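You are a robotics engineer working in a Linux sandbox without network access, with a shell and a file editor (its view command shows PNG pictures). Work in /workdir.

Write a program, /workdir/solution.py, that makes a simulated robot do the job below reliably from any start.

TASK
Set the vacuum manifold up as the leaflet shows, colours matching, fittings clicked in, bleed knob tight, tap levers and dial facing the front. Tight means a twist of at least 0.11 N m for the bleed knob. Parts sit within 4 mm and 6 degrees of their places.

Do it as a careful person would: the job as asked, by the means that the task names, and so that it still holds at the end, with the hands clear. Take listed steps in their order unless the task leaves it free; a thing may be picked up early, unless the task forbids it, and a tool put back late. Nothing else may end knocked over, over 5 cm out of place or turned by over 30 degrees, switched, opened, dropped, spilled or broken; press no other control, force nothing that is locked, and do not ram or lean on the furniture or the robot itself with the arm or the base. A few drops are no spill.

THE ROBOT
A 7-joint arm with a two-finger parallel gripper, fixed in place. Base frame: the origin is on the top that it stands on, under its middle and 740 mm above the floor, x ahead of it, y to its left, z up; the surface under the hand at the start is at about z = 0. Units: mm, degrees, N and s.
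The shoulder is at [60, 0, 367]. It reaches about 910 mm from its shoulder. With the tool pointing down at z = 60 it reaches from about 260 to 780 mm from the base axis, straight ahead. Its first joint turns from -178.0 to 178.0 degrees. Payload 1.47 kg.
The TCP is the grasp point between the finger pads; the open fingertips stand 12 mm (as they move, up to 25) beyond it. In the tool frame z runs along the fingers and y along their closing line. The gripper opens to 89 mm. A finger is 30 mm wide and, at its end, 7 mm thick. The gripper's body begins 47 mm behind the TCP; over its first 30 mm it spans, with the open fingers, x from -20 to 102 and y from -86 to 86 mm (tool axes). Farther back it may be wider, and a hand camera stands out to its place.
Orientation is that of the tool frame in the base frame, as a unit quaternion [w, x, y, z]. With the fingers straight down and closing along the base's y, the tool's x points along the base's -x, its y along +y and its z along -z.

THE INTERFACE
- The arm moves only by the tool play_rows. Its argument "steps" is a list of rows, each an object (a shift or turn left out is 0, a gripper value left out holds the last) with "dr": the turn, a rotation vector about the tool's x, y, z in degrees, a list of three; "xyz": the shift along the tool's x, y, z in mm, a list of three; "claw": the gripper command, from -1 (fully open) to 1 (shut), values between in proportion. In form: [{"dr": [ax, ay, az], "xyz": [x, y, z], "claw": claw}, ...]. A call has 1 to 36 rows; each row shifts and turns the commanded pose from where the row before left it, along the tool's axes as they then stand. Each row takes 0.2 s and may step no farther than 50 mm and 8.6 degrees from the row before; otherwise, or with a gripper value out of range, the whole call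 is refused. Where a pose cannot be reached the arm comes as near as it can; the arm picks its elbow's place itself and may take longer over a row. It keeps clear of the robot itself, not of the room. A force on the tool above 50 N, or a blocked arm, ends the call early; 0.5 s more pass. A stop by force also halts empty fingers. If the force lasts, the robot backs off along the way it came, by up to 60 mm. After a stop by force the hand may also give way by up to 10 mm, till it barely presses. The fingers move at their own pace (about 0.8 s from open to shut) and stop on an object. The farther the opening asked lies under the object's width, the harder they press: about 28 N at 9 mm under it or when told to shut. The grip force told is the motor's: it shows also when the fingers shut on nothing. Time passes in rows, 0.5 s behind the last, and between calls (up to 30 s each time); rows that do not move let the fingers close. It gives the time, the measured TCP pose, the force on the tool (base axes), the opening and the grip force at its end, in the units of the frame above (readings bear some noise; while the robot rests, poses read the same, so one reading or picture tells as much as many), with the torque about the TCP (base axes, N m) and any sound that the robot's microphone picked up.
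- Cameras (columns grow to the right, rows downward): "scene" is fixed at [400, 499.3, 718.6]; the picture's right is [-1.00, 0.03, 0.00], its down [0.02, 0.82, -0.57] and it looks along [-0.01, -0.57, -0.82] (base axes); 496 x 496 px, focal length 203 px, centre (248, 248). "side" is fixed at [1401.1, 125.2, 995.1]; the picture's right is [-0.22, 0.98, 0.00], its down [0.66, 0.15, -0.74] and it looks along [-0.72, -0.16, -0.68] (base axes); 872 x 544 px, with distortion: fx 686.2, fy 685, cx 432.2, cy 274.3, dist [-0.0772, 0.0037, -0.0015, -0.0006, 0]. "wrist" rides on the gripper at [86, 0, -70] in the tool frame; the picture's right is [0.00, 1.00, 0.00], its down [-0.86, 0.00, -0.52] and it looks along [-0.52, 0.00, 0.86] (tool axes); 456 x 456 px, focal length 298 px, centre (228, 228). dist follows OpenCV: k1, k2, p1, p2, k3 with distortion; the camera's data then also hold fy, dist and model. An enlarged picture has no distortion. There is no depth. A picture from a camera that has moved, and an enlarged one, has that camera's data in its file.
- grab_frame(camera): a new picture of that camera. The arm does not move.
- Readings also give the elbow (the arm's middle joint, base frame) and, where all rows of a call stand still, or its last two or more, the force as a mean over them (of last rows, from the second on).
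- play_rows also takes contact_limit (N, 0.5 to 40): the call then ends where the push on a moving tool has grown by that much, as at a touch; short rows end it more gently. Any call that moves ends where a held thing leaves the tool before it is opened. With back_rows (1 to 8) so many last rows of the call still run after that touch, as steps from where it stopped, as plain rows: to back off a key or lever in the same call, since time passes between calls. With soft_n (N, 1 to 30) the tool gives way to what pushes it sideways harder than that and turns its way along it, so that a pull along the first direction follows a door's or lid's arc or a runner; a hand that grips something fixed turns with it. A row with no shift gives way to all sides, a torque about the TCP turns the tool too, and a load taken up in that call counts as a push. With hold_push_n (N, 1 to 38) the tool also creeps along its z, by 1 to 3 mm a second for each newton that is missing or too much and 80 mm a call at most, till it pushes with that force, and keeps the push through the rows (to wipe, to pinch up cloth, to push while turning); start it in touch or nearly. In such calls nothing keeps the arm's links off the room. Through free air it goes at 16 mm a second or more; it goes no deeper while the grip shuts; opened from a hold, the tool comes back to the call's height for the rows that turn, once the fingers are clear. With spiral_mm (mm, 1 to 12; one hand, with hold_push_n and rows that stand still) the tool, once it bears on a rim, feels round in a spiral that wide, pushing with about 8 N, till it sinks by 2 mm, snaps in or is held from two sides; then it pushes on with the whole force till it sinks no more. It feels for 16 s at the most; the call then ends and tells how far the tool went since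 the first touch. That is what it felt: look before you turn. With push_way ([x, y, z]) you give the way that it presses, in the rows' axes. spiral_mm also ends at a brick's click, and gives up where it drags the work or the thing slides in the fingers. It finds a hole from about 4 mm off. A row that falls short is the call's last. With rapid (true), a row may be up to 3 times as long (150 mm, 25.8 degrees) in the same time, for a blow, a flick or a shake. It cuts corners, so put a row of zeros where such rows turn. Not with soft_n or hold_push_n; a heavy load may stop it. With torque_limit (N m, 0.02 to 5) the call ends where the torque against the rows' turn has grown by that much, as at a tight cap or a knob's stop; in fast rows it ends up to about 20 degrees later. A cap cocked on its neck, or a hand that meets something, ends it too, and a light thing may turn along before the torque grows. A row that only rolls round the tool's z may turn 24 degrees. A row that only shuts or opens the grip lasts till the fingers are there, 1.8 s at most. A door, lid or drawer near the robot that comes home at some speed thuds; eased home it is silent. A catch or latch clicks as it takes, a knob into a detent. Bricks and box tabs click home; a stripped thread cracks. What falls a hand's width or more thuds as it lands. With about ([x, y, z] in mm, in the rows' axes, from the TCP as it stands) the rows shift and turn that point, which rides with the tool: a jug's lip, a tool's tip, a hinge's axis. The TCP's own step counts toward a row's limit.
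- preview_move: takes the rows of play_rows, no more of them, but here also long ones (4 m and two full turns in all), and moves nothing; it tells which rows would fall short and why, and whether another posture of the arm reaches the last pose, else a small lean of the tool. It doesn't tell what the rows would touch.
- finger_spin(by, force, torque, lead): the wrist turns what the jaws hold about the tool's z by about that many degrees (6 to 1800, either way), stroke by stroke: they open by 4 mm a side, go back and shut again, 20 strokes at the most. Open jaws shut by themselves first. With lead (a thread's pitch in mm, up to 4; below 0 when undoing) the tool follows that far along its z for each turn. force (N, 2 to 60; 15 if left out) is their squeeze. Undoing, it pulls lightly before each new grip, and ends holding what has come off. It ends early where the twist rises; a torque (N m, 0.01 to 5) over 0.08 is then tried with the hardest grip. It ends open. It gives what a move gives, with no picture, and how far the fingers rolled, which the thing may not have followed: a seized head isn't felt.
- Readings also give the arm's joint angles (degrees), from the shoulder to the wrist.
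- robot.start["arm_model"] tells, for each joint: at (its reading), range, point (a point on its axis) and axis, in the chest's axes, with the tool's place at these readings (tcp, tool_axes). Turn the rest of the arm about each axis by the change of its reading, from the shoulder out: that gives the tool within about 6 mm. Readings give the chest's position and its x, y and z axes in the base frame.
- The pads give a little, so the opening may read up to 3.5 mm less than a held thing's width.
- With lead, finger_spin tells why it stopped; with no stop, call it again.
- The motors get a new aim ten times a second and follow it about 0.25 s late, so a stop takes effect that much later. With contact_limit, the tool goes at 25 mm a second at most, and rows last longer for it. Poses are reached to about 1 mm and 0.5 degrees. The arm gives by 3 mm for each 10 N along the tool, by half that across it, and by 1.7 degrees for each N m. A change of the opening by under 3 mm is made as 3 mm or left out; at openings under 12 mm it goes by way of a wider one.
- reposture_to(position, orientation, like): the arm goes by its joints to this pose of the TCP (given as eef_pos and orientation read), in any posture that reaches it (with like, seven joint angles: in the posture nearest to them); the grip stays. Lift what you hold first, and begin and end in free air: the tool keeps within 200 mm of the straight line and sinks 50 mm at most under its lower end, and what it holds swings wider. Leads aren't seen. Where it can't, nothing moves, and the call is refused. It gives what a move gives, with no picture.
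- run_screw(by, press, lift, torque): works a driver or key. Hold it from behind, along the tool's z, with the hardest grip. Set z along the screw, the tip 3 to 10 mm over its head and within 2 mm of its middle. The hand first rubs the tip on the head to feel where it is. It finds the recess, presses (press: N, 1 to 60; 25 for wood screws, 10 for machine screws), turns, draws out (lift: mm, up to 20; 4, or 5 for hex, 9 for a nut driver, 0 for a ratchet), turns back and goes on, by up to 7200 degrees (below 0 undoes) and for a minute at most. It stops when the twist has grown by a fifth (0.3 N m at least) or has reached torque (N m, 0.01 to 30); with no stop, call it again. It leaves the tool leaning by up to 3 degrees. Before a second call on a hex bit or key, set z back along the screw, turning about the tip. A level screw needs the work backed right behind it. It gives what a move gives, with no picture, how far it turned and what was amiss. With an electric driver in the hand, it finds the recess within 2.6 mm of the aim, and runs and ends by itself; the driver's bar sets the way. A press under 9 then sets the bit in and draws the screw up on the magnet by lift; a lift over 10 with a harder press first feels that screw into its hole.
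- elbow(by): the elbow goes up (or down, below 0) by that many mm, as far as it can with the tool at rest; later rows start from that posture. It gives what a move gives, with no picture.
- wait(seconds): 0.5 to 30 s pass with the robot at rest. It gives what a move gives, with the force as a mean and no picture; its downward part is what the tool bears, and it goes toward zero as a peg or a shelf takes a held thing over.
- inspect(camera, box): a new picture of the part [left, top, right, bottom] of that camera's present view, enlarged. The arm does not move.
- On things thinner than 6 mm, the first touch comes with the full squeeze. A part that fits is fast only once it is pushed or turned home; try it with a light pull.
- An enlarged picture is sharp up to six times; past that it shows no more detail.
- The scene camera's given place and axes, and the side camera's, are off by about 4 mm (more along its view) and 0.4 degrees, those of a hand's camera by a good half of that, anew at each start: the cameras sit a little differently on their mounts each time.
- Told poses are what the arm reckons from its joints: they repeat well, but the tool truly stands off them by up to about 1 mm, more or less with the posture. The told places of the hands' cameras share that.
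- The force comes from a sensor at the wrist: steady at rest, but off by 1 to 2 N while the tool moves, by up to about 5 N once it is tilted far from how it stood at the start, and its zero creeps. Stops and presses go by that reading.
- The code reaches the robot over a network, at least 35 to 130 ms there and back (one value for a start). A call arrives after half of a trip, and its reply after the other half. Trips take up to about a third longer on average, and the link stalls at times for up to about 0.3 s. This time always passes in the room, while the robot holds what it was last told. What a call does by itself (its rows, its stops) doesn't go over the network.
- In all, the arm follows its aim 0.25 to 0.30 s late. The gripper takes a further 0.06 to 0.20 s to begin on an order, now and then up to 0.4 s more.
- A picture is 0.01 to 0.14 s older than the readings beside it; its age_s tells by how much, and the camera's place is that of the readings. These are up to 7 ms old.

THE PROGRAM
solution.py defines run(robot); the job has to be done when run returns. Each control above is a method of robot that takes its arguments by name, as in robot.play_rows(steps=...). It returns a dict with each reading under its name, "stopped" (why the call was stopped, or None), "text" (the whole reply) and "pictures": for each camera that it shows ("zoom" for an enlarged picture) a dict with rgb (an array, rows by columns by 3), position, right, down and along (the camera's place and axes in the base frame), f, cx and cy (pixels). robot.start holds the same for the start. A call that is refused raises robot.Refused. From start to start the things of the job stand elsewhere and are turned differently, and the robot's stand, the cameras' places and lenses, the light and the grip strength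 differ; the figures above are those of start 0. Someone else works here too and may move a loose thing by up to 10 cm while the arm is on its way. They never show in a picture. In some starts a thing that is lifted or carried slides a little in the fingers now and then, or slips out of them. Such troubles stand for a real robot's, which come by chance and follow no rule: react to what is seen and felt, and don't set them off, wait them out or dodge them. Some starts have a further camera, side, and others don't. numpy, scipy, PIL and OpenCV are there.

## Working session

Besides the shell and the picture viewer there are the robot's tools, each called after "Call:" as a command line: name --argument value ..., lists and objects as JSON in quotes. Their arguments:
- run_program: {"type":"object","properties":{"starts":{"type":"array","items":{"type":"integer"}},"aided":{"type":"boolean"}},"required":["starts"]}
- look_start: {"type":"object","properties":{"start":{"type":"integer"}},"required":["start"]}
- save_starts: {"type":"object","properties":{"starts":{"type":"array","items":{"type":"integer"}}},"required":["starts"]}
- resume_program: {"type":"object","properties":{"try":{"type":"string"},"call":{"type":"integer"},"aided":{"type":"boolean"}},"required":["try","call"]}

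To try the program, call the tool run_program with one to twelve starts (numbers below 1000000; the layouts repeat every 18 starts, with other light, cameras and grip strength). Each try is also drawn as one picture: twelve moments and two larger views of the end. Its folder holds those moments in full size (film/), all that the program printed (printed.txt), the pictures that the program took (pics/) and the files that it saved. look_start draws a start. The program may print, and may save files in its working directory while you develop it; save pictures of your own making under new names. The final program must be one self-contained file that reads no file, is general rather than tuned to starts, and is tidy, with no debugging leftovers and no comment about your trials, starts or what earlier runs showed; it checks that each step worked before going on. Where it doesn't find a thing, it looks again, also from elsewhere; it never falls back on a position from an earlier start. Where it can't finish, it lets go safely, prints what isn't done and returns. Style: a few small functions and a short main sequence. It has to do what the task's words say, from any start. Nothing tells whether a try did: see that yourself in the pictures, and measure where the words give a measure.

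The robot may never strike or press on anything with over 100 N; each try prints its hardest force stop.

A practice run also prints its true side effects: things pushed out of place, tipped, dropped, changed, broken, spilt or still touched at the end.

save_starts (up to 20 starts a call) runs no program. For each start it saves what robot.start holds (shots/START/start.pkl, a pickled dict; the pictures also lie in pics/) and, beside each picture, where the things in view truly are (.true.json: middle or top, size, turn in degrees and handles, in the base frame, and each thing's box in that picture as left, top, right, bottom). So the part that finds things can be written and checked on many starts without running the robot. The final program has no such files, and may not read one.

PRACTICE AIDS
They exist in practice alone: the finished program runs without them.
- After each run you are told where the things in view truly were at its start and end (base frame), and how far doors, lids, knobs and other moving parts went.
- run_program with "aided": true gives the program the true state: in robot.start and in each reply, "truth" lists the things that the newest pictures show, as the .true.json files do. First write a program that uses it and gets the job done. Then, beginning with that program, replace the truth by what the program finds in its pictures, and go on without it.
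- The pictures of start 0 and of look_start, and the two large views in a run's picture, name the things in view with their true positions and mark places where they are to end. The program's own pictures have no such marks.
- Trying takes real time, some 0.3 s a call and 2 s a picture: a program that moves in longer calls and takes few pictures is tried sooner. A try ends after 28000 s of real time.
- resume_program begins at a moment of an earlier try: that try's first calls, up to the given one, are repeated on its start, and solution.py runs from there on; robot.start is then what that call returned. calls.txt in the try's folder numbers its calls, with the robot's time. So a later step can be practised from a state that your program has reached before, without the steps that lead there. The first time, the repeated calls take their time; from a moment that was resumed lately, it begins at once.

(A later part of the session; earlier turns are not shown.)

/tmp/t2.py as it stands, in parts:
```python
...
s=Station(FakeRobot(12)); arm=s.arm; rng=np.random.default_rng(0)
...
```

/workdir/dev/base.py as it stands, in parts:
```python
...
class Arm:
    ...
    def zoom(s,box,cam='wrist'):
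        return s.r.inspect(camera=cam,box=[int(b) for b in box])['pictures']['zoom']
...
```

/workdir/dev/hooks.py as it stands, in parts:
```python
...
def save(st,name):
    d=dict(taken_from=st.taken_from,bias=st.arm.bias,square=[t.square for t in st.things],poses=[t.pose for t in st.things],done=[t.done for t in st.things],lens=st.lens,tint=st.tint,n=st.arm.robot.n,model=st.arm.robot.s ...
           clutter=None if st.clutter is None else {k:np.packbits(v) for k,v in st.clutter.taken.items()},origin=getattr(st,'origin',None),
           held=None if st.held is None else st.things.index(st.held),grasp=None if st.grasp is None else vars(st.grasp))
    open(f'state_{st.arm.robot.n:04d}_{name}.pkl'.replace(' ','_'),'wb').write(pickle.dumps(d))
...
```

Call:
run_program --starts '[87,92,93,94,95,96,97,98,99,102,105,108]'

```text
start 87: the program ran to its end; ended at 1648 s after 1220 calls; force stops 0; side effects: none; picture: runs/054_start87/film.png
truly, at the start (base frame, mm): vial carrier middle [54.0, 411.0, 38.0], turned 89.0 degrees; manifold lid middle [138.0, 341.0, 22.0], turned 87.0 degrees; red vial middle [755.0, 295.0, 30.0], turned 122.0 degrees; yellow vial middle [241.0, 123.0, 30.0], turned 51.0 degrees; green vial middle [374.0, 406.0, 30.0], turned -43.0 degrees; blue vial middle [537.0, 119.0, 30.0], turned 70.0 degrees; red tap middle [594.0, 371.0, 28.0], turned -2.0 degrees; red cartridge middle [736.0, 163.0, 9.0], turned -25.0 degrees; yellow tap middle [593.0, 319.0, 28.0], turned -2.0 degrees; yellow cartridge middle [635.0, 291.0, 8.0], turned 170.0 degrees; green tap middle [591.0, 267.0, 28.0], turned -2.0 degrees; green cartridge middle [705.0, 396.0, 9.0], turned 99.0 degrees; blue tap middle [589.0, 215.0, 28.0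], turned -2.0 degrees; blue cartridge middle [708.0, 322.0, 9.0], turned -105.0 degrees; brass hose nipple middle [294.0, 154.0, 8.0], turned -85.0 degrees; small dial gauge middle [441.0, 86.0, 11.0], turned 157.0 degrees
truly, at the end (base frame, mm): vial carrier middle [350.0, 331.0, 55.0], turned 180.0 degrees; manifold lid middle [351.0, 331.0, 99.0], turned 0.0 degrees; red vial middle [269.0, 331.0, 51.0], turned -175.0 degrees; yellow vial middle [314.0, 332.0, 51.0], turned 116.0 degrees; green vial middle [386.0, 332.0, 51.0], turned -23.0 degrees; blue vial middle [430.0, 331.0, 51.0], turned 154.0 degrees; red tap middle [594.0, 371.0, 28.0], turned -2.0 degrees; red cartridge middle [736.0, 163.0, 9.0], turned -25.0 degrees; yellow tap middle [593.0, 319.0, 28.0], turned -2.0 degrees; yellow cartridge middle [635.0, 291.0, 8.0], turned 170.0 degrees; green tap middle [591.0, 267.0, 28.0], turned -2.0 degrees; green cartridge middle [705.0, 396.0, 9.0], turned 99.0 degrees; blue tap middle [589.0, 215.0, 28.0], turned -2.0 degrees; blue cartridge middle [708.0, 322.0, 9.0], turned -105.0 degrees; brass hose nipple middle [311.0, 264.0, 42.0], turned 59.0 degrees; small dial gauge middle [441.0, 86.0, 11.0], turned 157.0 degrees
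Setback: the fingers did not shut on the nipple as they should.
Setback: the hand was held up (stopped in row 3: the held thing left the tool; the commanded pose is now the measured one).
Setback: the nipple is not seen in its hole.
Setback: the nipple is nowhere to be seen.
Setback: the nipple is nowhere to be seen.
Setback: the nipple is nowhere to be seen.
Setback: the nipple is nowhere to be seen.
Setback: the nipple is nowhere to be seen.
Setback: the nipple is nowhere to be seen.
Setback: the nipple is nowhere to be seen.
Not done: nipple, gauge, red tap, yellow tap, green tap, blue tap, red cartridge, yellow cartridge, green cartridge, blue cartridge

start 92: the program ran to its end; ended at 3606 s after 2203 calls; force stops 1, the hardest at 50 N; side effects: none; picture: runs/054_start92/film.png
truly, at the start (base frame, mm): vial carrier middle [87.0, 299.0, 38.0], turned 90.0 degrees; manifold lid middle [213.0, 279.0, 22.0], turned 90.0 degrees; red vial middle [802.0, 267.0, 30.0], turned 94.0 degrees; yellow vial middle [388.0, 436.0, 30.0], turned -166.0 degrees; green vial middle [632.0, 421.0, 30.0], turned -87.0 degrees; blue vial middle [534.0, 413.0, 30.0], turned 101.0 degrees; red tap middle [658.0, 337.0, 28.0], turned -2.0 degrees; red cartridge middle [518.0, 125.0, 8.0], turned 123.0 degrees; yellow tap middle [656.0, 285.0, 28.0], turned -2.0 degrees; yellow cartridge middle [775.0, 431.0, 9.0], turned 17.0 degrees; green tap middle [654.0, 233.0, 28.0], turned -2.0 degrees; green cartridge middle [571.0, 100.0, 8.0], turned -108.0 degrees; blue tap middle [618.0, 162.0, 7.0], turned 94.0 degrees; blue cartridge middle [702.0, 138.0, 14.0], turned -68.0 degrees; brass hose nipple middle [400.0, 132.0, 8.0], turned 63.0 degrees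; small dial gauge middle [470.0, 424.0, 11.0], turned 61.0 degrees
truly, at the end (base frame, mm): vial carrier middle [367.0, 340.0, 55.0], turned -176.0 degrees; manifold lid middle [364.0, 342.0, 109.0], turned 6.0 degrees; red vial middle [287.0, 335.0, 51.0], turned 179.0 degrees; yellow vial middle [330.0, 338.0, 51.0], turned -115.0 degrees; green vial middle [402.0, 342.0, 51.0], turned -20.0 degrees; blue vial middle [447.0, 346.0, 51.0], turned 141.0 degrees; red tap middle [283.0, 329.0, 133.0], turned 7.0 degrees; red cartridge middle [278.0, 333.0, 178.0], turned 149.0 degrees; yellow tap middle [326.0, 333.0, 137.0], turned 6.0 degrees; yellow cartridge middle [322.0, 338.0, 182.0], turned 101.0 degrees; green tap middle [398.0, 341.0, 143.0], turned 7.0 degrees; green cartridge middle [446.0, 83.0, 8.0], turned -119.0 degrees; blue tap middle [442.0, 346.0, 147.0], turned 13.0 degrees; blue cartridge middle [702.0, 138.0, 14.0], turned -68.0 degrees; brass hose nipple middle [305.0, 270.0, 45.0], turned -47.0 degrees; small dial gauge middle [370.0, 275.0, 53.0], turned 4.0 degrees
Setback: the hand was held up (stopped in row 1: the held thing left the tool; the commanded pose is now the measured one).
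Setback: the hand was held up (stopped in row 4: the held thing left the tool; the commanded pose is now the measured one).
Setback: the green cartridge is not seen in its hole.
Setback: the lid is not where it was.
Setback: the hand was held up (stopped in row 6: the force on the tool changed by as much as was asked; the commanded pose now lies on the row's line, as far along as the tool got).
Setback: the hand was held up (stopped in row 5: the force on the tool changed by as much as was asked; the commanded pose now lies on the row's line, as far along as the tool got).
Setback: the hand was held up (stopped in row 5: the force on the tool changed by as much as was asked; the commanded pose now lies on the row's line, as far along as the tool got).
Setback: the hand was held up (stopped in row 6: the force on the tool changed by as much as was asked; the commanded pose now lies on the row's line, as far along as the tool got).
Setback: the hand was held up (stopped in row 6: the force on the tool changed by as much as was asked; the commanded pose now lies on the row's line, as far along as the tool got).
Setback: the hand was held up (stopped in row 5: the force on the tool changed by as much as was asked; the commanded pose now lies on the row's line, as far along as the tool got).
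Setback: the hand was held up (stopped in row 6: the force on the tool changed by as much as was asked; the commanded pose now lies on the row's line, as far along as the tool got).
Setback: the hand was held up (stopped in row 6: the force on the tool changed by as much as was asked; the commanded pose now lies on the row's line, as far along as the tool got).
Setback: the hand was held up (stopped in row 5: the force on the tool changed by as much as was asked; the commanded pose now lies on the row's line, as far along as the tool got).
Setback: the hand was held up (stopped in row 6: the force on the tool changed by as much as was asked; the commanded pose now lies on the row's line, as far along as the tool got).
Setback: the hand was held up (stopped in row 6: the force on the tool changed by as much as was asked; the commanded pose now lies on the row's line, as far along as the tool got).
Not done: green cartridge, blue cartridge

start 93: the program ran to its end; ended at 2623 s after 1876 calls; force stops 0; side effects: none; picture: runs/054_start93/film.png
truly, at the start (base frame, mm): vial carrier middle [102.0, 284.0, 38.0], turned 85.0 degrees; manifold lid middle [192.0, 279.0, 22.0], turned 91.0 degrees; red vial middle [533.0, 62.0, 30.0], turned -31.0 degrees; yellow vial middle [762.0, 377.0, 30.0], turned -135.0 degrees; green vial middle [569.0, 366.0, 30.0], turned -69.0 degrees; blue vial middle [337.0, 79.0, 30.0], turned -8.0 degrees; red tap middle [644.0, 306.0, 28.0], turned 3.0 degrees; red cartridge middle [756.0, 27.0, 9.0], turned -19.0 degrees; yellow tap middle [647.0, 255.0, 28.0], turned 3.0 degrees; yellow cartridge middle [791.0, 125.0, 14.0], turned -10.0 degrees; green tap middle [649.0, 203.0, 28.0], turned 3.0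 degrees; green cartridge middle [798.0, 77.0, 14.0], turned -93.0 degrees; blue tap middle [652.0, 151.0, 28.0], turned 3.0 degrees; blue cartridge middle [430.0, 398.0, 9.0], turned 135.0 degrees; brass hose nipple middle [612.0, 40.0, 8.0], turned -4.0 degrees; small dial gauge middle [404.0, 71.0, 11.0], turned 124.0 degrees
truly, at the end (base frame, mm): vial carrier middle [399.0, 282.0, 55.0], turned 180.0 degrees; manifold lid middle [399.0, 282.0, 99.0], turned 0.0 degrees; red vial middle [319.0, 282.0, 51.0], turned 55.0 degrees; yellow vial middle [364.0, 282.0, 51.0], turned 56.0 degrees; green vial middle [436.0, 283.0, 51.0], turned -13.0 degrees; blue vial middle [480.0, 281.0, 51.0], turned 60.0 degrees; red tap middle [319.0, 277.0, 130.0], turned 0.0 degrees; red cartridge middle [319.0, 282.0, 175.0], turned 83.0 degrees; yellow tap middle [363.0, 277.0, 130.0], turned 1.0 degrees; yellow cartridge middle [360.0, 289.0, 180.0], turned 99.0 degrees; green tap middle [435.0, 277.0, 130.0], turned 1.0 degrees; green cartridge middle [798.0, 77.0, 14.0], turned -93.0 degrees; blue tap middle [479.0, 277.0, 130.0], turned 1.0 degrees; blue cartridge middle [430.0, 398.0, 9.0], turned 135.0 degrees; brass hose nipple middle [334.0, 217.0, 45.0], turned -94.0 degrees; small dial gauge middle [400.0, 217.0, 53.0], turned 0.0 degrees
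Setback: the hand was held up (out of reach).
Setback: the yellow cartridge is not seen in its hole.
Setback: the yellow cartridge is nowhere to be seen.
Setback: the yellow cartridge is nowhere to be seen.
Setback: the yellow cartridge is nowhere to be seen.
Setback: the yellow cartridge is nowhere to be seen.
Setback: the yellow cartridge is nowhere to be seen.
Setback: the yellow cartridge is nowhere to be seen.
Setback: the yellow cartridge is nowhere to be seen.
Not done: yellow cartridge, green cartridge, blue cartridge

start 94: the program ran to its end; ended at 2705 s after 1673 calls; force stops 1, the hardest at 52 N; side effects: none; picture: runs/054_start94/film.png
truly, at the start (base frame, mm): vial carrier middle [89.0, 281.0, 38.0], turned 90.0 degrees; manifold lid middle [201.0, 329.0, 22.0], turned 81.0 degrees; red vial middle [513.0, 77.0, 30.0], turned 41.0 degrees; yellow vial middle [600.0, 71.0, 30.0], turned -61.0 degrees; green vial middle [399.0, 411.0, 30.0], turned 57.0 degrees; blue vial middle [750.0, 126.0, 30.0], turned 27.0 degrees; red tap middle [638.0, 364.0, 28.0], turned 3.0 degrees; red cartridge middle [540.0, 186.0, 15.0], turned -178.0 degrees; yellow tap middle [641.0, 312.0, 28.0], turned 3.0 degrees; yellow cartridge middle [808.0, 307.0, 9.0], turned -34.0 degrees; green tap middle [644.0, 260.0, 28.0], turned 3.0 degrees; green cartridge middle [642.0, 159.0, 9.0], turned 49.0 degrees; blue tap middle [647.0, 208.0, 28.0], turned 3.0 degrees; blue cartridge middle [516.0, 142.0, 9.0], turned 21.0 degrees; brass hose nipple middle [410.0, 107.0, 8.0], turned -83.0 degrees; small dial gauge middle [493.0, 428.0, 11.0], turned -22.0 degrees
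truly, at the end (base frame, mm): vial carrier middle [401.0, 332.0, 55.0], turned 180.0 degrees; manifold lid middle [400.0, 330.0, 99.0], turned 0.0 degrees; red vial middle [320.0, 332.0, 51.0], turned 119.0 degrees; yellow vial middle [365.0, 332.0, 51.0], turned 19.0 degrees; green vial middle [437.0, 332.0, 51.0], turned 97.0 degrees; blue vial middle [481.0, 331.0, 51.0], turned 113.0 degrees; red tap middle [320.0, 325.0, 130.0], turned -1.0 degrees; red cartridge middle [320.0, 330.0, 175.0], turned 52.0 degrees; yellow tap middle [364.0, 325.0, 130.0], turned 0.0 degrees; yellow cartridge middle [364.0, 330.0, 175.0], turned 76.0 degrees; green tap middle [436.0, 325.0, 130.0], turned 0.0 degrees; green cartridge middle [436.0, 330.0, 175.0], turned 69.0 degrees; blue tap middle [480.0, 326.0, 130.0], turned 1.0 degrees; blue cartridge middle [480.0, 330.0, 175.0], turned -52.0 degrees; brass hose nipple middle [334.0, 267.0, 45.0], turned -89.0 degrees; small dial gauge middle [400.0, 267.0, 53.0], turned 0.0 degrees
Setback: the hand was held up (stopped in row 3: the held thing left the tool; the commanded pose is now the measured one).
Setback: the hand was held up (stopped in row 3: the held thing left the tool; the commanded pose is now the measured one).
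Setback: the hand was held up (stopped in row 3: the held thing left the tool; the commanded pose is now the measured one).
The manifold is set up.

start 95: the program ran to its end; ended at 2713 s after 1695 calls; force stops 1, the hardest at 52 N; side effects: none; picture: runs/054_start95/film.png
truly, at the start (base frame, mm): vial carrier middle [255.0, 30.0, 38.0], turned 47.0 degrees; manifold lid middle [382.0, 48.0, 22.0], turned 44.0 degrees; red vial middle [761.0, -402.0, 30.0], turned 36.0 degrees; yellow vial middle [740.0, -155.0, 30.0], turned -141.0 degrees; green vial middle [590.0, -453.0, 30.0], turned -10.0 degrees; blue vial middle [600.0, -38.0, 30.0], turned 60.0 degrees; red tap middle [749.0, -232.0, 28.0], turned -43.0 degrees; red cartridge middle [440.0, -318.0, 9.0], turned -46.0 degrees; yellow tap middle [714.0, -270.0, 28.0], turned -43.0 degrees; yellow cartridge middle [656.0, -39.0, 9.0], turned 177.0 degrees; green tap middle [679.0, -308.0, 28.0], turned -43.0 degrees; green cartridge middle [552.0, -453.0, 9.0], turned -146.0 degrees; blue tap middle [643.0, -346.0, 28.0], turned -43.0 degrees; blue cartridge middle [693.0, -104.0, 9.0], turned 164.0 degrees; brass hose nipple middle [686.0, -71.0, 8.0], turned 48.0 degrees; small dial gauge middle [421.0, -367.0, 11.0], turned -23.0 degrees
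truly, at the end (base frame, mm): vial carrier middle [552.0, -82.0, 55.0], turned 135.0 degrees; manifold lid middle [552.0, -83.0, 99.0], turned -45.0 degrees; red vial middle [496.0, -26.0, 51.0], turned -67.0 degrees; yellow vial middle [528.0, -57.0, 51.0], turned -87.0 degrees; green vial middle [578.0, -109.0, 51.0], turned 84.0 degrees; blue vial middle [609.0, -138.0, 51.0], turned 77.0 degrees; red tap middle [492.0, -30.0, 130.0], turned -45.0 degrees; red cartridge middle [495.0, -26.0, 175.0], turned 23.0 degrees; yellow tap middle [523.0, -61.0, 130.0], turned -44.0 degrees; yellow cartridge middle [527.0, -56.0, 175.0], turned 23.0 degrees; green tap middle [574.0, -111.0, 130.0], turned -45.0 degrees; green cartridge middle [577.0, -108.0, 175.0], turned 38.0 degrees; blue tap middle [605.0, -143.0, 130.0], turned -45.0 degrees; blue cartridge middle [608.0, -139.0, 175.0], turned 24.0 degrees; brass hose nipple middle [460.0, -83.0, 45.0], turned -104.0 degrees; small dial gauge middle [507.0, -129.0, 53.0], turned -45.0 degrees
Setback: the hand was held up (stopped in row 3: the held thing left the tool; the commanded pose is now the measured one).
Setback: the fingers did not shut on the green cartridge as they should.
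The manifold is set up.

start 96: the program ran to its end; ended at 1468 s after 1146 calls; force stops 0; side effects: none; picture: runs/054_start96/film.png
truly, at the start (base frame, mm): vial carrier middle [306.0, 151.0, 38.0], turned 34.0 degrees; manifold lid middle [387.0, 99.0, 22.0], turned 42.0 degrees; red vial middle [737.0, -130.0, 30.0], turned -111.0 degrees; yellow vial middle [781.0, -419.0, 30.0], turned -43.0 degrees; green vial middle [687.0, -91.0, 30.0], turned -169.0 degrees; blue vial middle [509.0, -264.0, 30.0], turned -34.0 degrees; red tap middle [707.0, -191.0, 28.0], turned -44.0 degrees; red cartridge middle [806.0, -306.0, 9.0], turned 132.0 degrees; yellow tap middle [671.0, -229.0, 28.0], turned -44.0 degrees; yellow cartridge middle [617.0, -52.0, 9.0], turned -55.0 degrees; green tap middle [635.0, -266.0, 28.0], turned -44.0 degrees; green cartridge middle [628.0, -390.0, 9.0], turned 127.0 degrees; blue tap middle [598.0, -303.0, 28.0], turned -44.0 degrees; blue cartridge middle [515.0, -342.0, 9.0], turned 16.0 degrees; brass hose nipple middle [389.0, -310.0, 8.0], turned -145.0 degrees; small dial gauge middle [368.0, -209.0, 11.0], turned 65.0 degrees
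truly, at the end (base frame, mm): vial carrier middle [517.0, -49.0, 55.0], turned 135.0 degrees; manifold lid middle [518.0, -49.0, 99.0], turned -45.0 degrees; red vial middle [461.0, 8.0, 51.0], turned -65.0 degrees; yellow vial middle [491.0, -23.0, 51.0], turned 72.0 degrees; green vial middle [543.0, -74.0, 51.0], turned -114.0 degrees; blue vial middle [573.0, -106.0, 51.0], turned 40.0 degrees; red tap middle [707.0, -191.0, 28.0], turned -44.0 degrees; red cartridge middle [806.0, -306.0, 9.0], turned 132.0 degrees; yellow tap middle [671.0, -229.0, 28.0], turned -44.0 degrees; yellow cartridge middle [617.0, -52.0, 9.0], turned -55.0 degrees; green tap middle [635.0, -266.0, 28.0], turned -44.0 degrees; green cartridge middle [628.0, -390.0, 9.0], turned 127.0 degrees; blue tap middle [598.0, -303.0, 28.0], turned -44.0 degrees; blue cartridge middle [515.0, -342.0, 9.0], turned 16.0 degrees; brass hose nipple middle [389.0, -310.0, 8.0], turned -145.0 degrees; small dial gauge middle [368.0, -209.0, 11.0], turned 65.0 degrees
Setback: the fingers did not shut on the knob as they should.
Setback: the knob has moved.
Setback: the knob is nowhere to be seen.
Setback: the knob has moved.
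Setback: the knob has moved.
Setback: the knob has moved.
Setback: the knob has moved.
Setback: the knob has moved.
Setback: the knob has moved.
Not done: knob, nipple, gauge, red tap, yellow tap, green tap, blue tap, red cartridge, yellow cartridge, green cartridge, blue cartridge

start 97: the program ran to its end; ended at 2540 s after 1531 calls; force stops 1, the hardest at 50 N; side effects: none; picture: runs/054_start97/film.png
truly, at the start (base frame, mm): vial carrier middle [410.0, 185.0, 38.0], turned 38.0 degrees; manifold lid middle [370.0, 21.0, 22.0], turned 45.0 degrees; red vial middle [696.0, -157.0, 30.0], turned 171.0 degrees; yellow vial middle [817.0, -368.0, 30.0], turned 98.0 degrees; green vial middle [380.0, -326.0, 30.0], turned 15.0 degrees; blue vial middle [583.0, -273.0, 30.0], turned -60.0 degrees; red tap middle [701.0, -276.0, 28.0], turned -46.0 degrees; red cartridge middle [558.0, -470.0, 9.0], turned -168.0 degrees; yellow tap middle [663.0, -312.0, 28.0], turned -46.0 degrees; yellow cartridge middle [772.0, -218.0, 9.0], turned -132.0 degrees; green tap middle [626.0, -349.0, 28.0], turned -46.0 degrees; green cartridge middle [784.0, -398.0, 9.0], turned -73.0 degrees; blue tap middle [588.0, -385.0, 28.0], turned -46.0 degrees; blue cartridge middle [503.0, -387.0, 9.0], turned -107.0 degrees; brass hose nipple middle [355.0, -276.0, 8.0], turned 56.0 degrees; small dial gauge middle [279.0, -168.0, 11.0], turned 36.0 degrees
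truly, at the end (base frame, mm): vial carrier middle [518.0, -119.0, 55.0], turned 135.0 degrees; manifold lid middle [516.0, -118.0, 99.0], turned -45.0 degrees; red vial middle [462.0, -62.0, 51.0], turned -124.0 degrees; yellow vial middle [493.0, -93.0, 51.0], turned -47.0 degrees; green vial middle [543.0, -144.0, 51.0], turned 114.0 degrees; blue vial middle [574.0, -176.0, 51.0], turned 17.0 degrees; red tap middle [456.0, -65.0, 130.0], turned -45.0 degrees; red cartridge middle [459.0, -62.0, 175.0], turned 7.0 degrees; yellow tap middle [487.0, -96.0, 130.0], turned -45.0 degrees; yellow cartridge middle [491.0, -93.0, 175.0], turned -7.0 degrees; green tap middle [538.0, -147.0, 130.0], turned -45.0 degrees; green cartridge middle [541.0, -144.0, 175.0], turned 38.0 degrees; blue tap middle [569.0, -179.0, 130.0], turned -44.0 degrees; blue cartridge middle [572.0, -175.0, 175.0], turned 45.0 degrees; brass hose nipple middle [425.0, -118.0, 45.0], turned -105.0 degrees; small dial gauge middle [472.0, -165.0, 53.0], turned -46.0 degrees
The manifold is set up.

start 98: the program ran to its end; ended at 2133 s after 1402 calls; force stops 0; side effects: none; picture: runs/054_start98/film.png
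truly, at the start (base frame, mm): vial carrier middle [680.0, 463.0, 38.0], turned -52.0 degrees; manifold lid middle [622.0, 353.0, 22.0], turned -49.0 degrees; red vial middle [279.0, -164.0, 30.0], turned -149.0 degrees; yellow vial middle [478.0, 464.0, 30.0], turned -101.0 degrees; green vial middle [438.0, -25.0, 30.0], turned 14.0 degrees; blue vial middle [553.0, 90.0, 30.0], turned 160.0 degrees; red tap middle [360.0, 1.0, 28.0], turned -135.0 degrees; red cartridge middle [444.0, 441.0, 9.0], turned -101.0 degrees; yellow tap middle [323.0, 38.0, 28.0], turned -135.0 degrees; yellow cartridge middle [346.0, -118.0, 9.0], turned 169.0 degrees; green tap middle [269.0, 44.0, 11.0], turned 139.0 degrees; green cartridge middle [278.0, 238.0, 9.0], turned 148.0 degrees; blue tap middle [250.0, 112.0, 28.0], turned -135.0 degrees; blue cartridge middle [229.0, 191.0, 9.0], turned 115.0 degrees; brass hose nipple middle [637.0, 204.0, 8.0], turned -49.0 degrees; small dial gauge middle [319.0, 279.0, 11.0], turned 168.0 degrees
truly, at the end (base frame, mm): vial carrier middle [518.0, 190.0, 55.0], turned 45.0 degrees; manifold lid middle [516.0, 191.0, 99.0], turned -135.0 degrees; red vial middle [575.0, 245.0, 51.0], turned -157.0 degrees; yellow vial middle [543.0, 215.0, 51.0], turned 160.0 degrees; green vial middle [492.0, 164.0, 51.0], turned -24.0 degrees; blue vial middle [460.0, 133.0, 51.0], turned 110.0 degrees; red tap middle [570.0, 251.0, 130.0], turned -136.0 degrees; red cartridge middle [573.0, 247.0, 175.0], turned 104.0 degrees; yellow tap middle [539.0, 220.0, 130.0], turned -136.0 degrees; yellow cartridge middle [542.0, 216.0, 175.0], turned -96.0 degrees; green tap middle [487.0, 169.0, 130.0], turned -133.0 degrees; green cartridge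 middle [491.0, 165.0, 175.0], turned -60.0 degrees; blue tap middle [456.0, 138.0, 130.0], turned -136.0 degrees; blue cartridge middle [459.0, 134.0, 175.0], turned -46.0 degrees; brass hose nipple middle [519.0, 282.0, 45.0], turned 117.0 degrees; small dial gauge middle [472.0, 236.0, 53.0], turned -135.0 degrees
The manifold is set up.

start 99: the program ran to its end; ended at 2436 s after 1572 calls; force stops 0; side effects: none; picture: runs/054_start99/film.png
truly, at the start (base frame, mm): vial carrier middle [66.0, 320.0, 38.0], turned 103.0 degrees; manifold lid middle [168.0, 248.0, 22.0], turned 89.0 degrees; red vial middle [430.0, 356.0, 30.0], turned -109.0 degrees; yellow vial middle [661.0, 449.0, 30.0], turned 155.0 degrees; green vial middle [487.0, 354.0, 30.0], turned -31.0 degrees; blue vial middle [501.0, 96.0, 30.0], turned 64.0 degrees; red tap middle [612.0, 295.0, 28.0], turned -1.0 degrees; red cartridge middle [714.0, 205.0, 9.0], turned 66.0 degrees; yellow tap middle [611.0, 243.0, 28.0], turned -1.0 degrees; yellow cartridge middle [703.0, 267.0, 9.0], turned -94.0 degrees; green tap middle [611.0, 191.0, 28.0], turned -1.0 degrees; green cartridge middle [373.0, 99.0, 9.0], turned 1.0 degrees; blue tap middle [610.0, 139.0, 28.0], turned -1.0 degrees; blue cartridge middle [757.0, 169.0, 9.0], turned -77.0 degrees; brass hose nipple middle [236.0, 123.0, 8.0], turned 139.0 degrees; small dial gauge middle [458.0, 23.0, 11.0], turned -45.0 degrees
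truly, at the end (base frame, mm): vial carrier middle [350.0, 281.0, 55.0], turned 0.0 degrees; manifold lid middle [350.0, 282.0, 99.0], turned 0.0 degrees; red vial middle [270.0, 281.0, 51.0], turned -80.0 degrees; yellow vial middle [313.0, 280.0, 51.0], turned 22.0 degrees; green vial middle [385.0, 281.0, 51.0], turned 24.0 degrees; blue vial middle [429.0, 281.0, 51.0], turned 143.0 degrees; red tap middle [270.0, 277.0, 130.0], turned 0.0 degrees; red cartridge middle [270.0, 282.0, 175.0], turned 89.0 degrees; yellow tap middle [314.0, 277.0, 130.0], turned 0.0 degrees; yellow cartridge middle [313.0, 282.0, 175.0], turned 82.0 degrees; green tap middle [386.0, 277.0, 130.0], turned 0.0 degrees; green cartridge middle [386.0, 282.0, 175.0], turned 112.0 degrees; blue tap middle [430.0, 277.0, 130.0], turned 0.0 degrees; blue cartridge middle [429.0, 282.0, 175.0], turned 107.0 degrees; brass hose nipple middle [284.0, 217.0, 45.0], turned -90.0 degrees; small dial gauge middle [350.0, 217.0, 53.0], turned 0.0 degrees
Setback: the hand was held up (stopped in row 3: the held thing left the tool; the commanded pose is now the measured one).
The manifold is set up.

start 102: the program ran to its end; ended at 1159 s after 790 calls; force stops 0; side effects: none; picture: runs/054_start102/film.png
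truly, at the start (base frame, mm): vial carrier middle [241.0, 88.0, 38.0], turned 41.0 degrees; manifold lid middle [307.0, 21.0, 22.0], turned 48.0 degrees; red vial middle [677.0, -449.0, 30.0], turned -154.0 degrees; yellow vial middle [601.0, -375.0, 30.0], turned -20.0 degrees; green vial middle [750.0, -350.0, 30.0], turned -150.0 degrees; blue vial middle [360.0, -251.0, 30.0], turned 70.0 degrees; red tap middle [710.0, -197.0, 28.0], turned -43.0 degrees; red cartridge middle [825.0, -218.0, 9.0], turned 69.0 degrees; yellow tap middle [674.0, -235.0, 28.0], turned -43.0 degrees; yellow cartridge middle [505.0, -446.0, 9.0], turned -137.0 degrees; green tap middle [638.0, -273.0, 28.0], turned -43.0 degrees; green cartridge middle [832.0, -173.0, 9.0], turned 14.0 degrees; blue tap middle [602.0, -311.0, 28.0], turned -43.0 degrees; blue cartridge middle [566.0, 13.0, 9.0], turned -134.0 degrees; brass hose nipple middle [291.0, -194.0, 8.0], turned 159.0 degrees; small dial gauge middle [481.0, -410.0, 11.0], turned -168.0 degrees
truly, at the end (base frame, mm): vial carrier middle [517.0, -48.0, 55.0], turned 135.0 degrees; manifold lid middle [517.0, -48.0, 99.0], turned -45.0 degrees; red vial middle [460.0, 8.0, 51.0], turned 144.0 degrees; yellow vial middle [492.0, -23.0, 51.0], turned 58.0 degrees; green vial middle [543.0, -73.0, 51.0], turned 107.0 degrees; blue vial middle [574.0, -105.0, 51.0], turned 143.0 degrees; red tap middle [710.0, -197.0, 28.0], turned -43.0 degrees; red cartridge middle [825.0, -218.0, 9.0], turned 69.0 degrees; yellow tap middle [674.0, -235.0, 28.0], turned -43.0 degrees; yellow cartridge middle [505.0, -446.0, 9.0], turned -137.0 degrees; green tap middle [638.0, -273.0, 28.0], turned -43.0 degrees; green cartridge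 middle [832.0, -173.0, 9.0], turned 14.0 degrees; blue tap middle [602.0, -311.0, 28.0], turned -43.0 degrees; blue cartridge middle [566.0, 13.0, 9.0], turned -134.0 degrees; brass hose nipple middle [291.0, -194.0, 8.0], turned 159.0 degrees; small dial gauge middle [481.0, -410.0, 11.0], turned -168.0 degrees
Setback: the manifold is nowhere to be seen.
Setback: the knob is not seen in its hole.
Setback: the fingers did not shut on the knob as they should.
Setback: the knob has moved.
Setback: the knob has moved.
Setback: the fingers did not shut on the knob as they should.
Setback: the knob has moved.
Setback: the fingers did not shut on the knob as they should.
Setback: the knob has moved.
Setback: the fingers did not shut on the knob as they should.
Setback: the knob has moved.
Setback: the fingers did not shut on the knob as they should.
Setback: the knob has moved.
Setback: the knob has moved.
Not done: knob, nipple, gauge, red tap, yellow tap, green tap, blue tap, red cartridge, yellow cartridge, green cartridge, blue cartridge

start 105: the program ran to its end; ended at 2664 s after 1591 calls; force stops 0; side effects: none; picture: runs/054_start105/film.png
truly, at the start (base frame, mm): vial carrier middle [54.0, 411.0, 38.0], turned 89.0 degrees; manifold lid middle [138.0, 341.0, 22.0], turned 87.0 degrees; red vial middle [755.0, 295.0, 30.0], turned 122.0 degrees; yellow vial middle [241.0, 123.0, 30.0], turned 51.0 degrees; green vial middle [374.0, 406.0, 30.0], turned -43.0 degrees; blue vial middle [537.0, 119.0, 30.0], turned 70.0 degrees; red tap middle [594.0, 371.0, 28.0], turned -2.0 degrees; red cartridge middle [736.0, 163.0, 9.0], turned -25.0 degrees; yellow tap middle [593.0, 319.0, 28.0], turned -2.0 degrees; yellow cartridge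 middle [635.0, 291.0, 8.0], turned 170.0 degrees; green tap middle [591.0, 267.0, 28.0], turned -2.0 degrees; green cartridge middle [705.0, 396.0, 9.0], turned 99.0 degrees; blue tap middle [589.0, 215.0, 28.0], turned -2.0 degrees; blue cartridge middle [708.0, 322.0, 9.0], turned -105.0 degrees; brass hose nipple middle [294.0, 154.0, 8.0], turned -85.0 degrees; small dial gauge middle [441.0, 86.0, 11.0], turned 157.0 degrees
truly, at the end (base frame, mm): vial carrier middle [349.0, 332.0, 55.0], turned 180.0 degrees; manifold lid middle [349.0, 330.0, 99.0], turned 0.0 degrees; red vial middle [269.0, 333.0, 51.0], turned 11.0 degrees; yellow vial middle [314.0, 332.0, 51.0], turned 113.0 degrees; green vial middle [386.0, 332.0, 51.0], turned -22.0 degrees; blue vial middle [429.0, 332.0, 51.0], turned 147.0 degrees; red tap middle [269.0, 326.0, 130.0], turned -1.0 degrees; red cartridge middle [269.0, 331.0, 175.0], turned 90.0 degrees; yellow tap middle [313.0, 326.0, 130.0], turned 0.0 degrees; yellow cartridge middle [313.0, 330.0, 175.0], turned 67.0 degrees; green tap middle [385.0, 325.0, 130.0], turned 0.0 degrees; green cartridge middle [384.0, 330.0, 175.0], turned 52.0 degrees; blue tap middle [429.0, 325.0, 130.0], turned 0.0 degrees; blue cartridge middle [428.0, 329.0, 175.0], turned 52.0 degrees; brass hose nipple middle [284.0, 267.0, 45.0], turned -94.0 degrees; small dial gauge middle [350.0, 267.0, 53.0], turned 0.0 degrees
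Setback: the hand was held up (stopped in row 5: the force on the tool changed by as much as was asked; the commanded pose now lies on the row's line, as far along as the tool got).
Setback: the hand was held up (stopped in row 5: the force on the tool changed by as much as was asked; the commanded pose now lies on the row's line, as far along as the tool got).
The manifold is set up.

start 108: the program ran to its end; ended at 2228 s after 1445 calls; force stops 2, the hardest at 51 N; side effects: none; picture: runs/054_start108/film.png
truly, at the start (base frame, mm): vial carrier middle [770.0, -81.0, 38.0], turned -94.0 degrees; manifold lid middle [678.0, -222.0, 22.0], turned -88.0 degrees; red vial middle [441.0, -41.0, 30.0], turned -175.0 degrees; yellow vial middle [477.0, 23.0, 30.0], turned -148.0 degrees; green vial middle [98.0, -160.0, 30.0], turned 165.0 degrees; blue vial middle [317.0, -25.0, 30.0], turned -172.0 degrees; red tap middle [263.0, -267.0, 28.0], turned 180.0 degrees; red cartridge middle [378.0, -349.0, 9.0], turned 39.0 degrees; yellow tap middle [263.0, -215.0, 28.0], turned 180.0 degrees; yellow cartridge middle [191.0, -353.0, 9.0], turned 19.0 degrees; green tap middle [263.0, -163.0, 28.0], turned 180.0 degrees; green cartridge middle [134.0, -255.0, 9.0], turned -128.0 degrees; blue tap middle [264.0, -111.0, 28.0], turned 180.0 degrees; blue cartridge middle [197.0, -53.0, 9.0], turned 124.0 degrees; brass hose nipple middle [481.0, -308.0, 8.0], turned 115.0 degrees; small dial gauge middle [347.0, 54.0, 11.0], turned 104.0 degrees
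truly, at the end (base frame, mm): vial carrier middle [500.0, -232.0, 55.0], turned 180.0 degrees; manifold lid middle [500.0, -232.0, 99.0], turned -180.0 degrees; red vial middle [580.0, -233.0, 51.0], turned 102.0 degrees; yellow vial middle [536.0, -233.0, 51.0], turned 85.0 degrees; green vial middle [463.0, -231.0, 51.0], turned 159.0 degrees; blue vial middle [420.0, -232.0, 51.0], turned 101.0 degrees; red tap middle [580.0, -227.0, 130.0], turned 179.0 degrees; red cartridge middle [580.0, -231.0, 175.0], turned -105.0 degrees; yellow tap middle [536.0, -227.0, 130.0], turned 180.0 degrees; yellow cartridge middle [536.0, -231.0, 175.0], turned -90.0 degrees; green tap middle [464.0, -227.0, 130.0], turned 179.0 degrees; green cartridge middle [464.0, -231.0, 175.0], turned -72.0 degrees; blue tap middle [420.0, -227.0, 130.0], turned 180.0 degrees; blue cartridge middle [420.0, -231.0, 175.0], turned -99.0 degrees; brass hose nipple middle [566.0, -167.0, 45.0], turned 44.0 degrees; small dial gauge middle [500.0, -167.0, 53.0], turned 179.0 degrees
Setback: there is no clear way to go.
The manifold is set up.
```

```bash
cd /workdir
cat > dev/strip.py <<'P'
"strip.py run from to [size] : montage of a run's pictures taken at calls from..to"
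import sys,glob,os
from PIL import Image, ImageDraw
def shots_of(run):
    calls=[int(l.split()[0]) for l in open(f'/workdir/runs/{run}/calls.txt') if 'inspect' in l]
    pics=sorted((os.path.basename(p)[:-4] for p in glob.glob(f'/workdir/runs/{run}/pics/*zoom.png')),key=lambda s:int(s.split('_')[0]))
    return dict(zip(calls[-len(pics):],pics))
if __name__=='__main__':
    run,a,b=sys.argv[1],int(sys.argv[2]),int(sys.argv[3]); k=int((sys.argv+[260])[4]); n=1560//k
    L=[(c,p) for c,p in shots_of(run).items() if a<=c<=b]
    m=Image.new('RGB',(n*k,-(-len(L)//n)*k))
    for i,(c,p) in enumerate(L):
        im=Image.open(f'/workdir/runs/{run}/pics/{p}.png').convert('RGB').resize((k,k)); ImageDraw.Draw(im).text((4,4),f'#{c} {p}',fill='yellow'); m.paste(im,(k*(i%n),k*(i//n)))
    m.save('/tmp/m2.png'); print(len(L))
P
for s in 96 102; do grep inspect runs/054_start$s/calls.txt | awk '{printf "%s ", $1}'; echo; done; python3 dev/strip.py 054_start96 300 440
```

```text
6 7 8 9 11 12 13 14 17 22 26 33 36 37 38 39 42 43 44 45 49 50 51 52 56 57 58 59 63 64 65 66 69 70 71 72 76 79 82 86 94 104 116 119 123 129 133 137 143 152 164 170 174 177 181 190 200 203 208 213 220 229 241 245 250 255 261 271 283 286 289 295 302 312 327 330 333 336 342 351 360 363 367 370 374 380 388 398 402 406 413 419 424 429 433 439 447 450 455 461 465 469 478 482 486 487 488 489 492 497 502 506 509 510 511 512 516 520 524 528 531 532 533 534 538 542 546 547 548 549 552 556 560 561 562 563 566 570 575 579 582 583 584 585 591 597 602 603 604 605 609 613 616 617 618 619 625 630 634 638 643 647 652 653 654 655 661 662 663 664 667 668 669 670 677 680 684 688 695 696 697 698 702 703 704 705 708 709 710 711 716 722 725 726 727 728 733 737 742 751 754 759 765 769 773 782 786 791 792 793 794 797 801 806 810 817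 824 827 832 838 842 846 855 859 865 866 867 868 871 875 878 879 880 881 885 889 892 893 894 895 898 902 907 911 918 925 928 933 939 943 947 952 956 965 969 973 974 975 976 979 984 990 999 1002 1007 1012 1017 1021 1027 1028 1029 1030 1034 1038 1043 1047 1050 1051 1052 1053 1057 1061 1065 1066 1067 1068 1071 1075 1078 1079 1080 1081 1085 1089 1092 1093 1094 1095 1101 1106 1111 1115 1119 1125 1128 1133 1137 1142 
6 7 8 9 14 15 16 17 20 21 22 23 29 30 31 32 35 36 37 38 44 45 46 47 50 51 52 53 56 57 58 59 61 62 63 64 67 72 76 83 86 87 88 89 92 93 94 95 99 100 101 102 106 107 108 109 113 114 115 116 120 121 122 123 127 130 133 137 144 154 167 171 175 178 182 186 193 203 219 222 227 232 239 248 263 267 271 274 279 290 301 305 308 311 318 327 342 345 348 351 356 365 374 377 381 384 388 394 401 411 420 424 430 434 438 442 447 448 449 450 453 454 455 456 459 466 473 484 487 491 495 499 506 509 513 517 522 526 530 534 538 545 548 552 556 561 565 572 585 588 592 596 600 607 610 614 618 625 636 640 644 652 658 665 668 672 676 683 694 697 701 704 710 717 720 724 728 735 746 750 753 756 763 770 773 777 781 786 
24
```

View /tmp/m2.png

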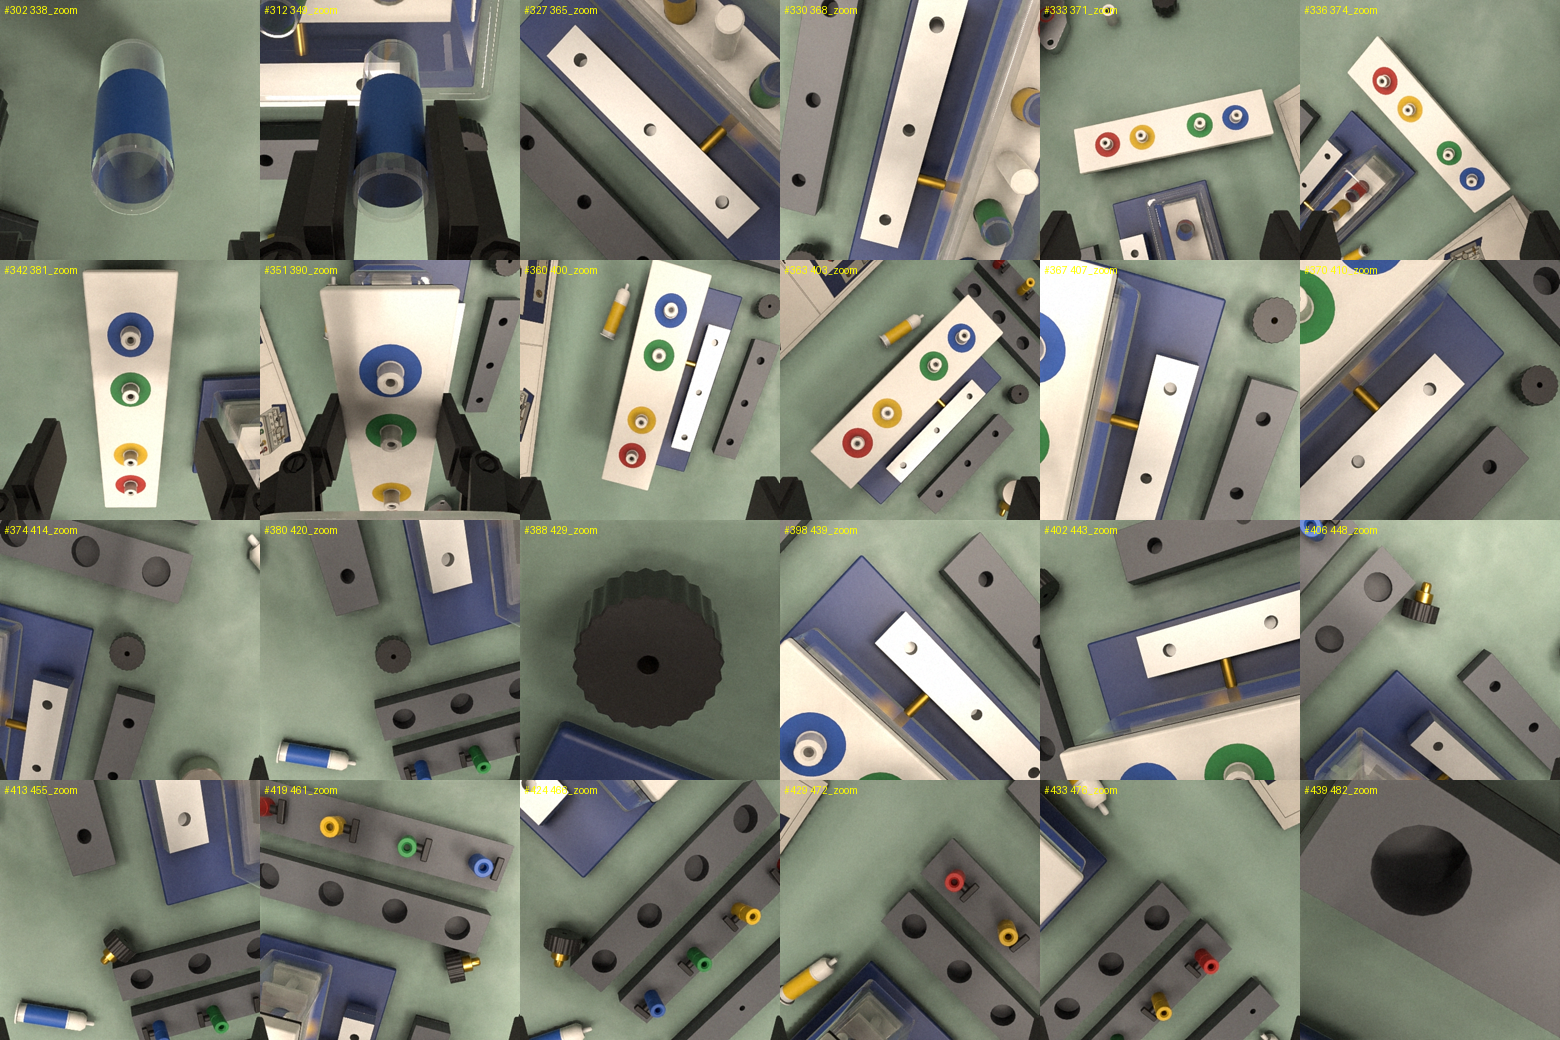

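```bash
cd /workdir && python3 dev/strip.py 054_start102 374 548 222
```

```text
41
```

View /tmp/m2.png

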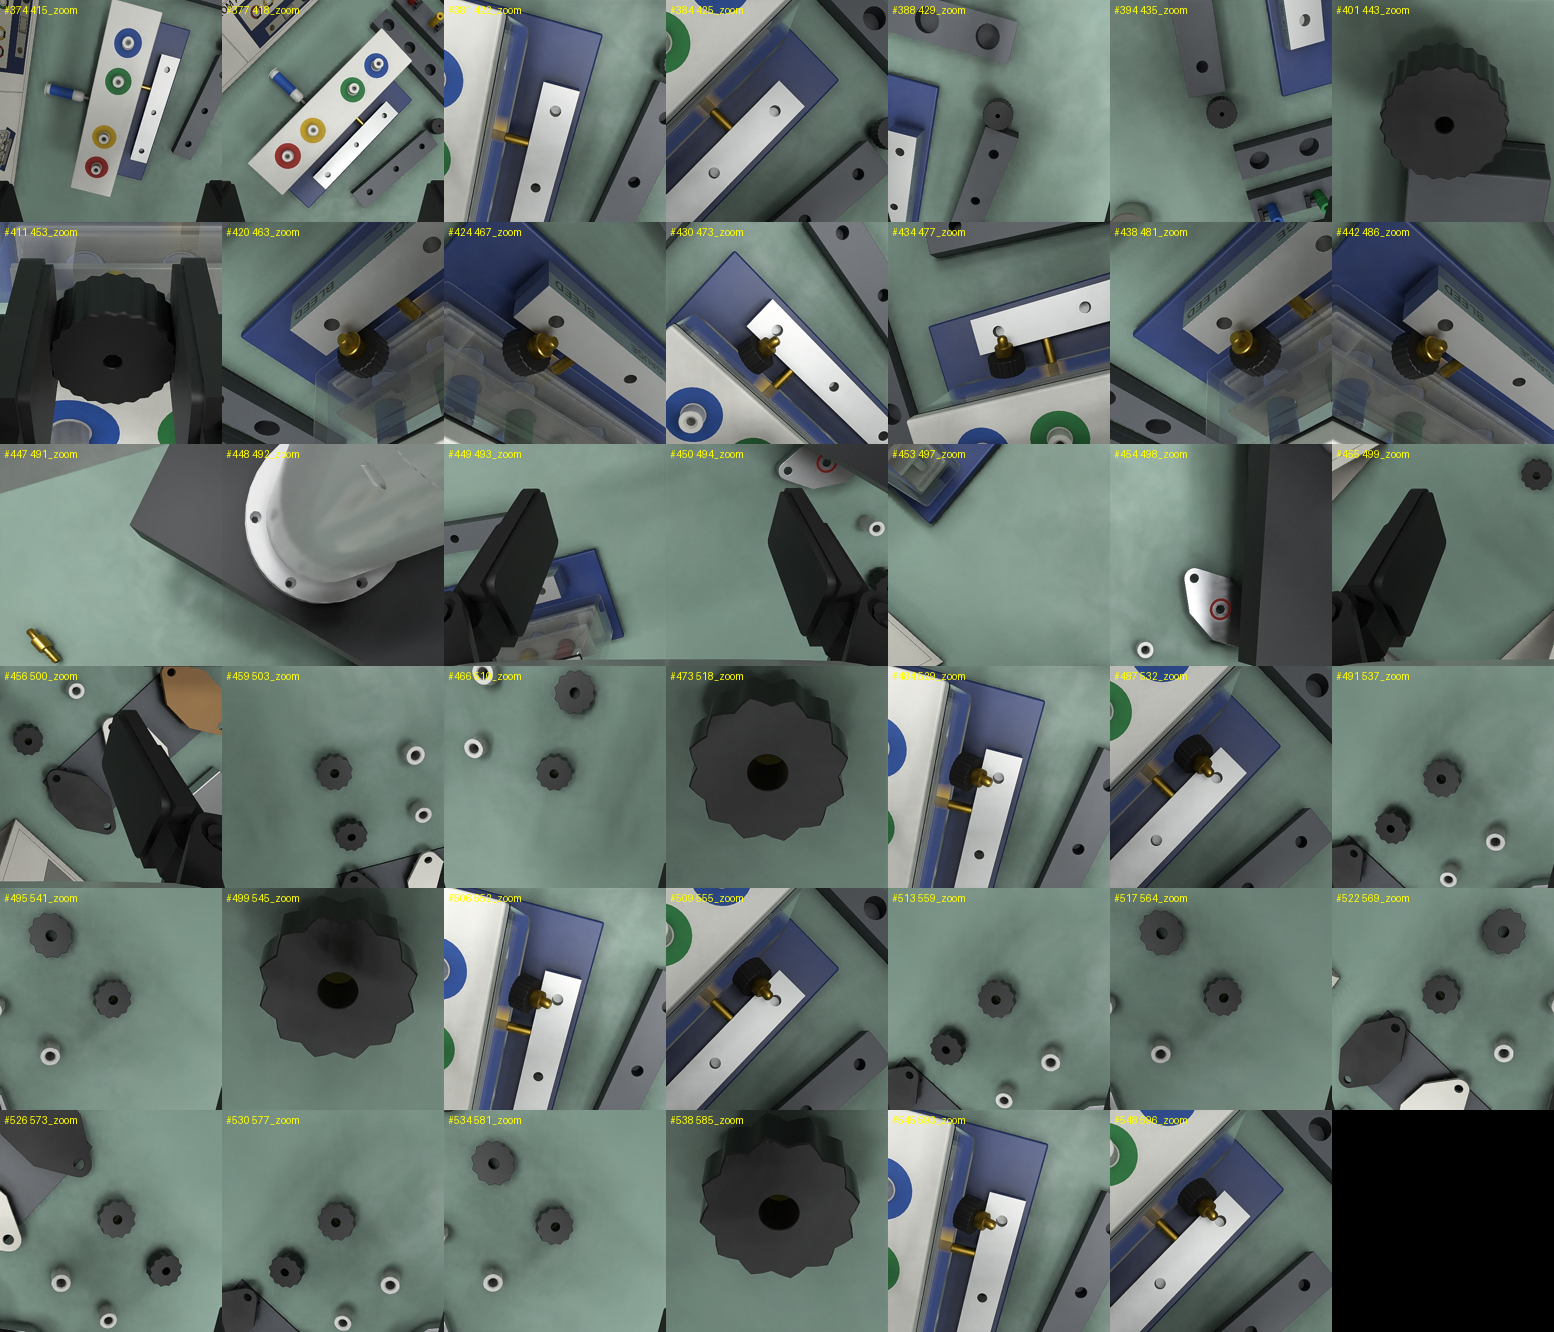

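```bash
cd /workdir && grep -n finger_spin runs/054_start87/calls.txt | tail -1; python3 dev/strip.py 054_start87 478 640 222; cp /tmp/m2.png /tmp/m87.png; for s in 92 93; do grep inspect runs/054_start$s/calls.txt | awk '$1>1150{printf "%s ", $1}' | cut -c1-700; echo; done
```

```text
479:479 909.5 s finger_spin
22
1168 1174 1181 1184 1188 1192 1198 1210 1221 1224 1227 1234 1245 1256 1259 1273 1287 1305 1310 1331 1336 1340 1344 1348 1353 1357 1366 1384 1392 1399 1403 1407 1414 1421 1431 1451 1459 1469 1472 1475 1476 1477 1478 1484 1487 1492 1499 1502 1503 1504 1505 1508 1509 1510 1511 1514 1517 1526 1538 1550 1553 1556 1562 1567 1579 1588 1600 1603 1606 1610 1617 1627 1634 1648 1651 1654 1658 1662 1672 1679 1691 1694 1697 1701 1705 1716 1719 1726 1738 1741 1744 1748 1756 1766 1778 1781 1786 1790 1798 1811 1814 1825 1838 1841 1844 1853 1859 1870 1879 1893 1896 1899 1907 1917 1928 1936 1948 1951 1954 1963 1973 1985 1995 2008 2011 2014 2023 2029 2039 2047 2061 2064 2067 2075 2085 2096 2105 2118 2121 2124 

1151 1173 1179 1185 1188 1193 1198 1203 1215 1226 1229 1233 1237 1247 1257 1271 1287 1294 1320 1326 1335 1338 1343 1349 1352 1353 1354 1355 1359 1360 1361 1362 1365 1366 1367 1368 1371 1372 1373 1374 1377 1378 1379 1380 1383 1384 1385 1386 1389 1390 1391 1392 1396 1397 1398 1399 1402 1403 1404 1405 1414 1417 1422 1429 1432 1433 1434 1435 1441 1442 1443 1444 1447 1448 1449 1450 1453 1454 1455 1456 1459 1460 1461 1462 1465 1466 1467 1468 1471 1472 1473 1474 1478 1479 1480 1481 1489 1492 1500 1507 1510 1511 1512 1513 1516 1517 1518 1519 1522 1523 1524 1525 1528 1529 1530 1531 1534 1535 1536 1537 1540 1541 1542 1543 1546 1547 1548 1549 1553 1554 1555 1556 1559 1560 1561 1562 1570 1573 1581 1588 
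```

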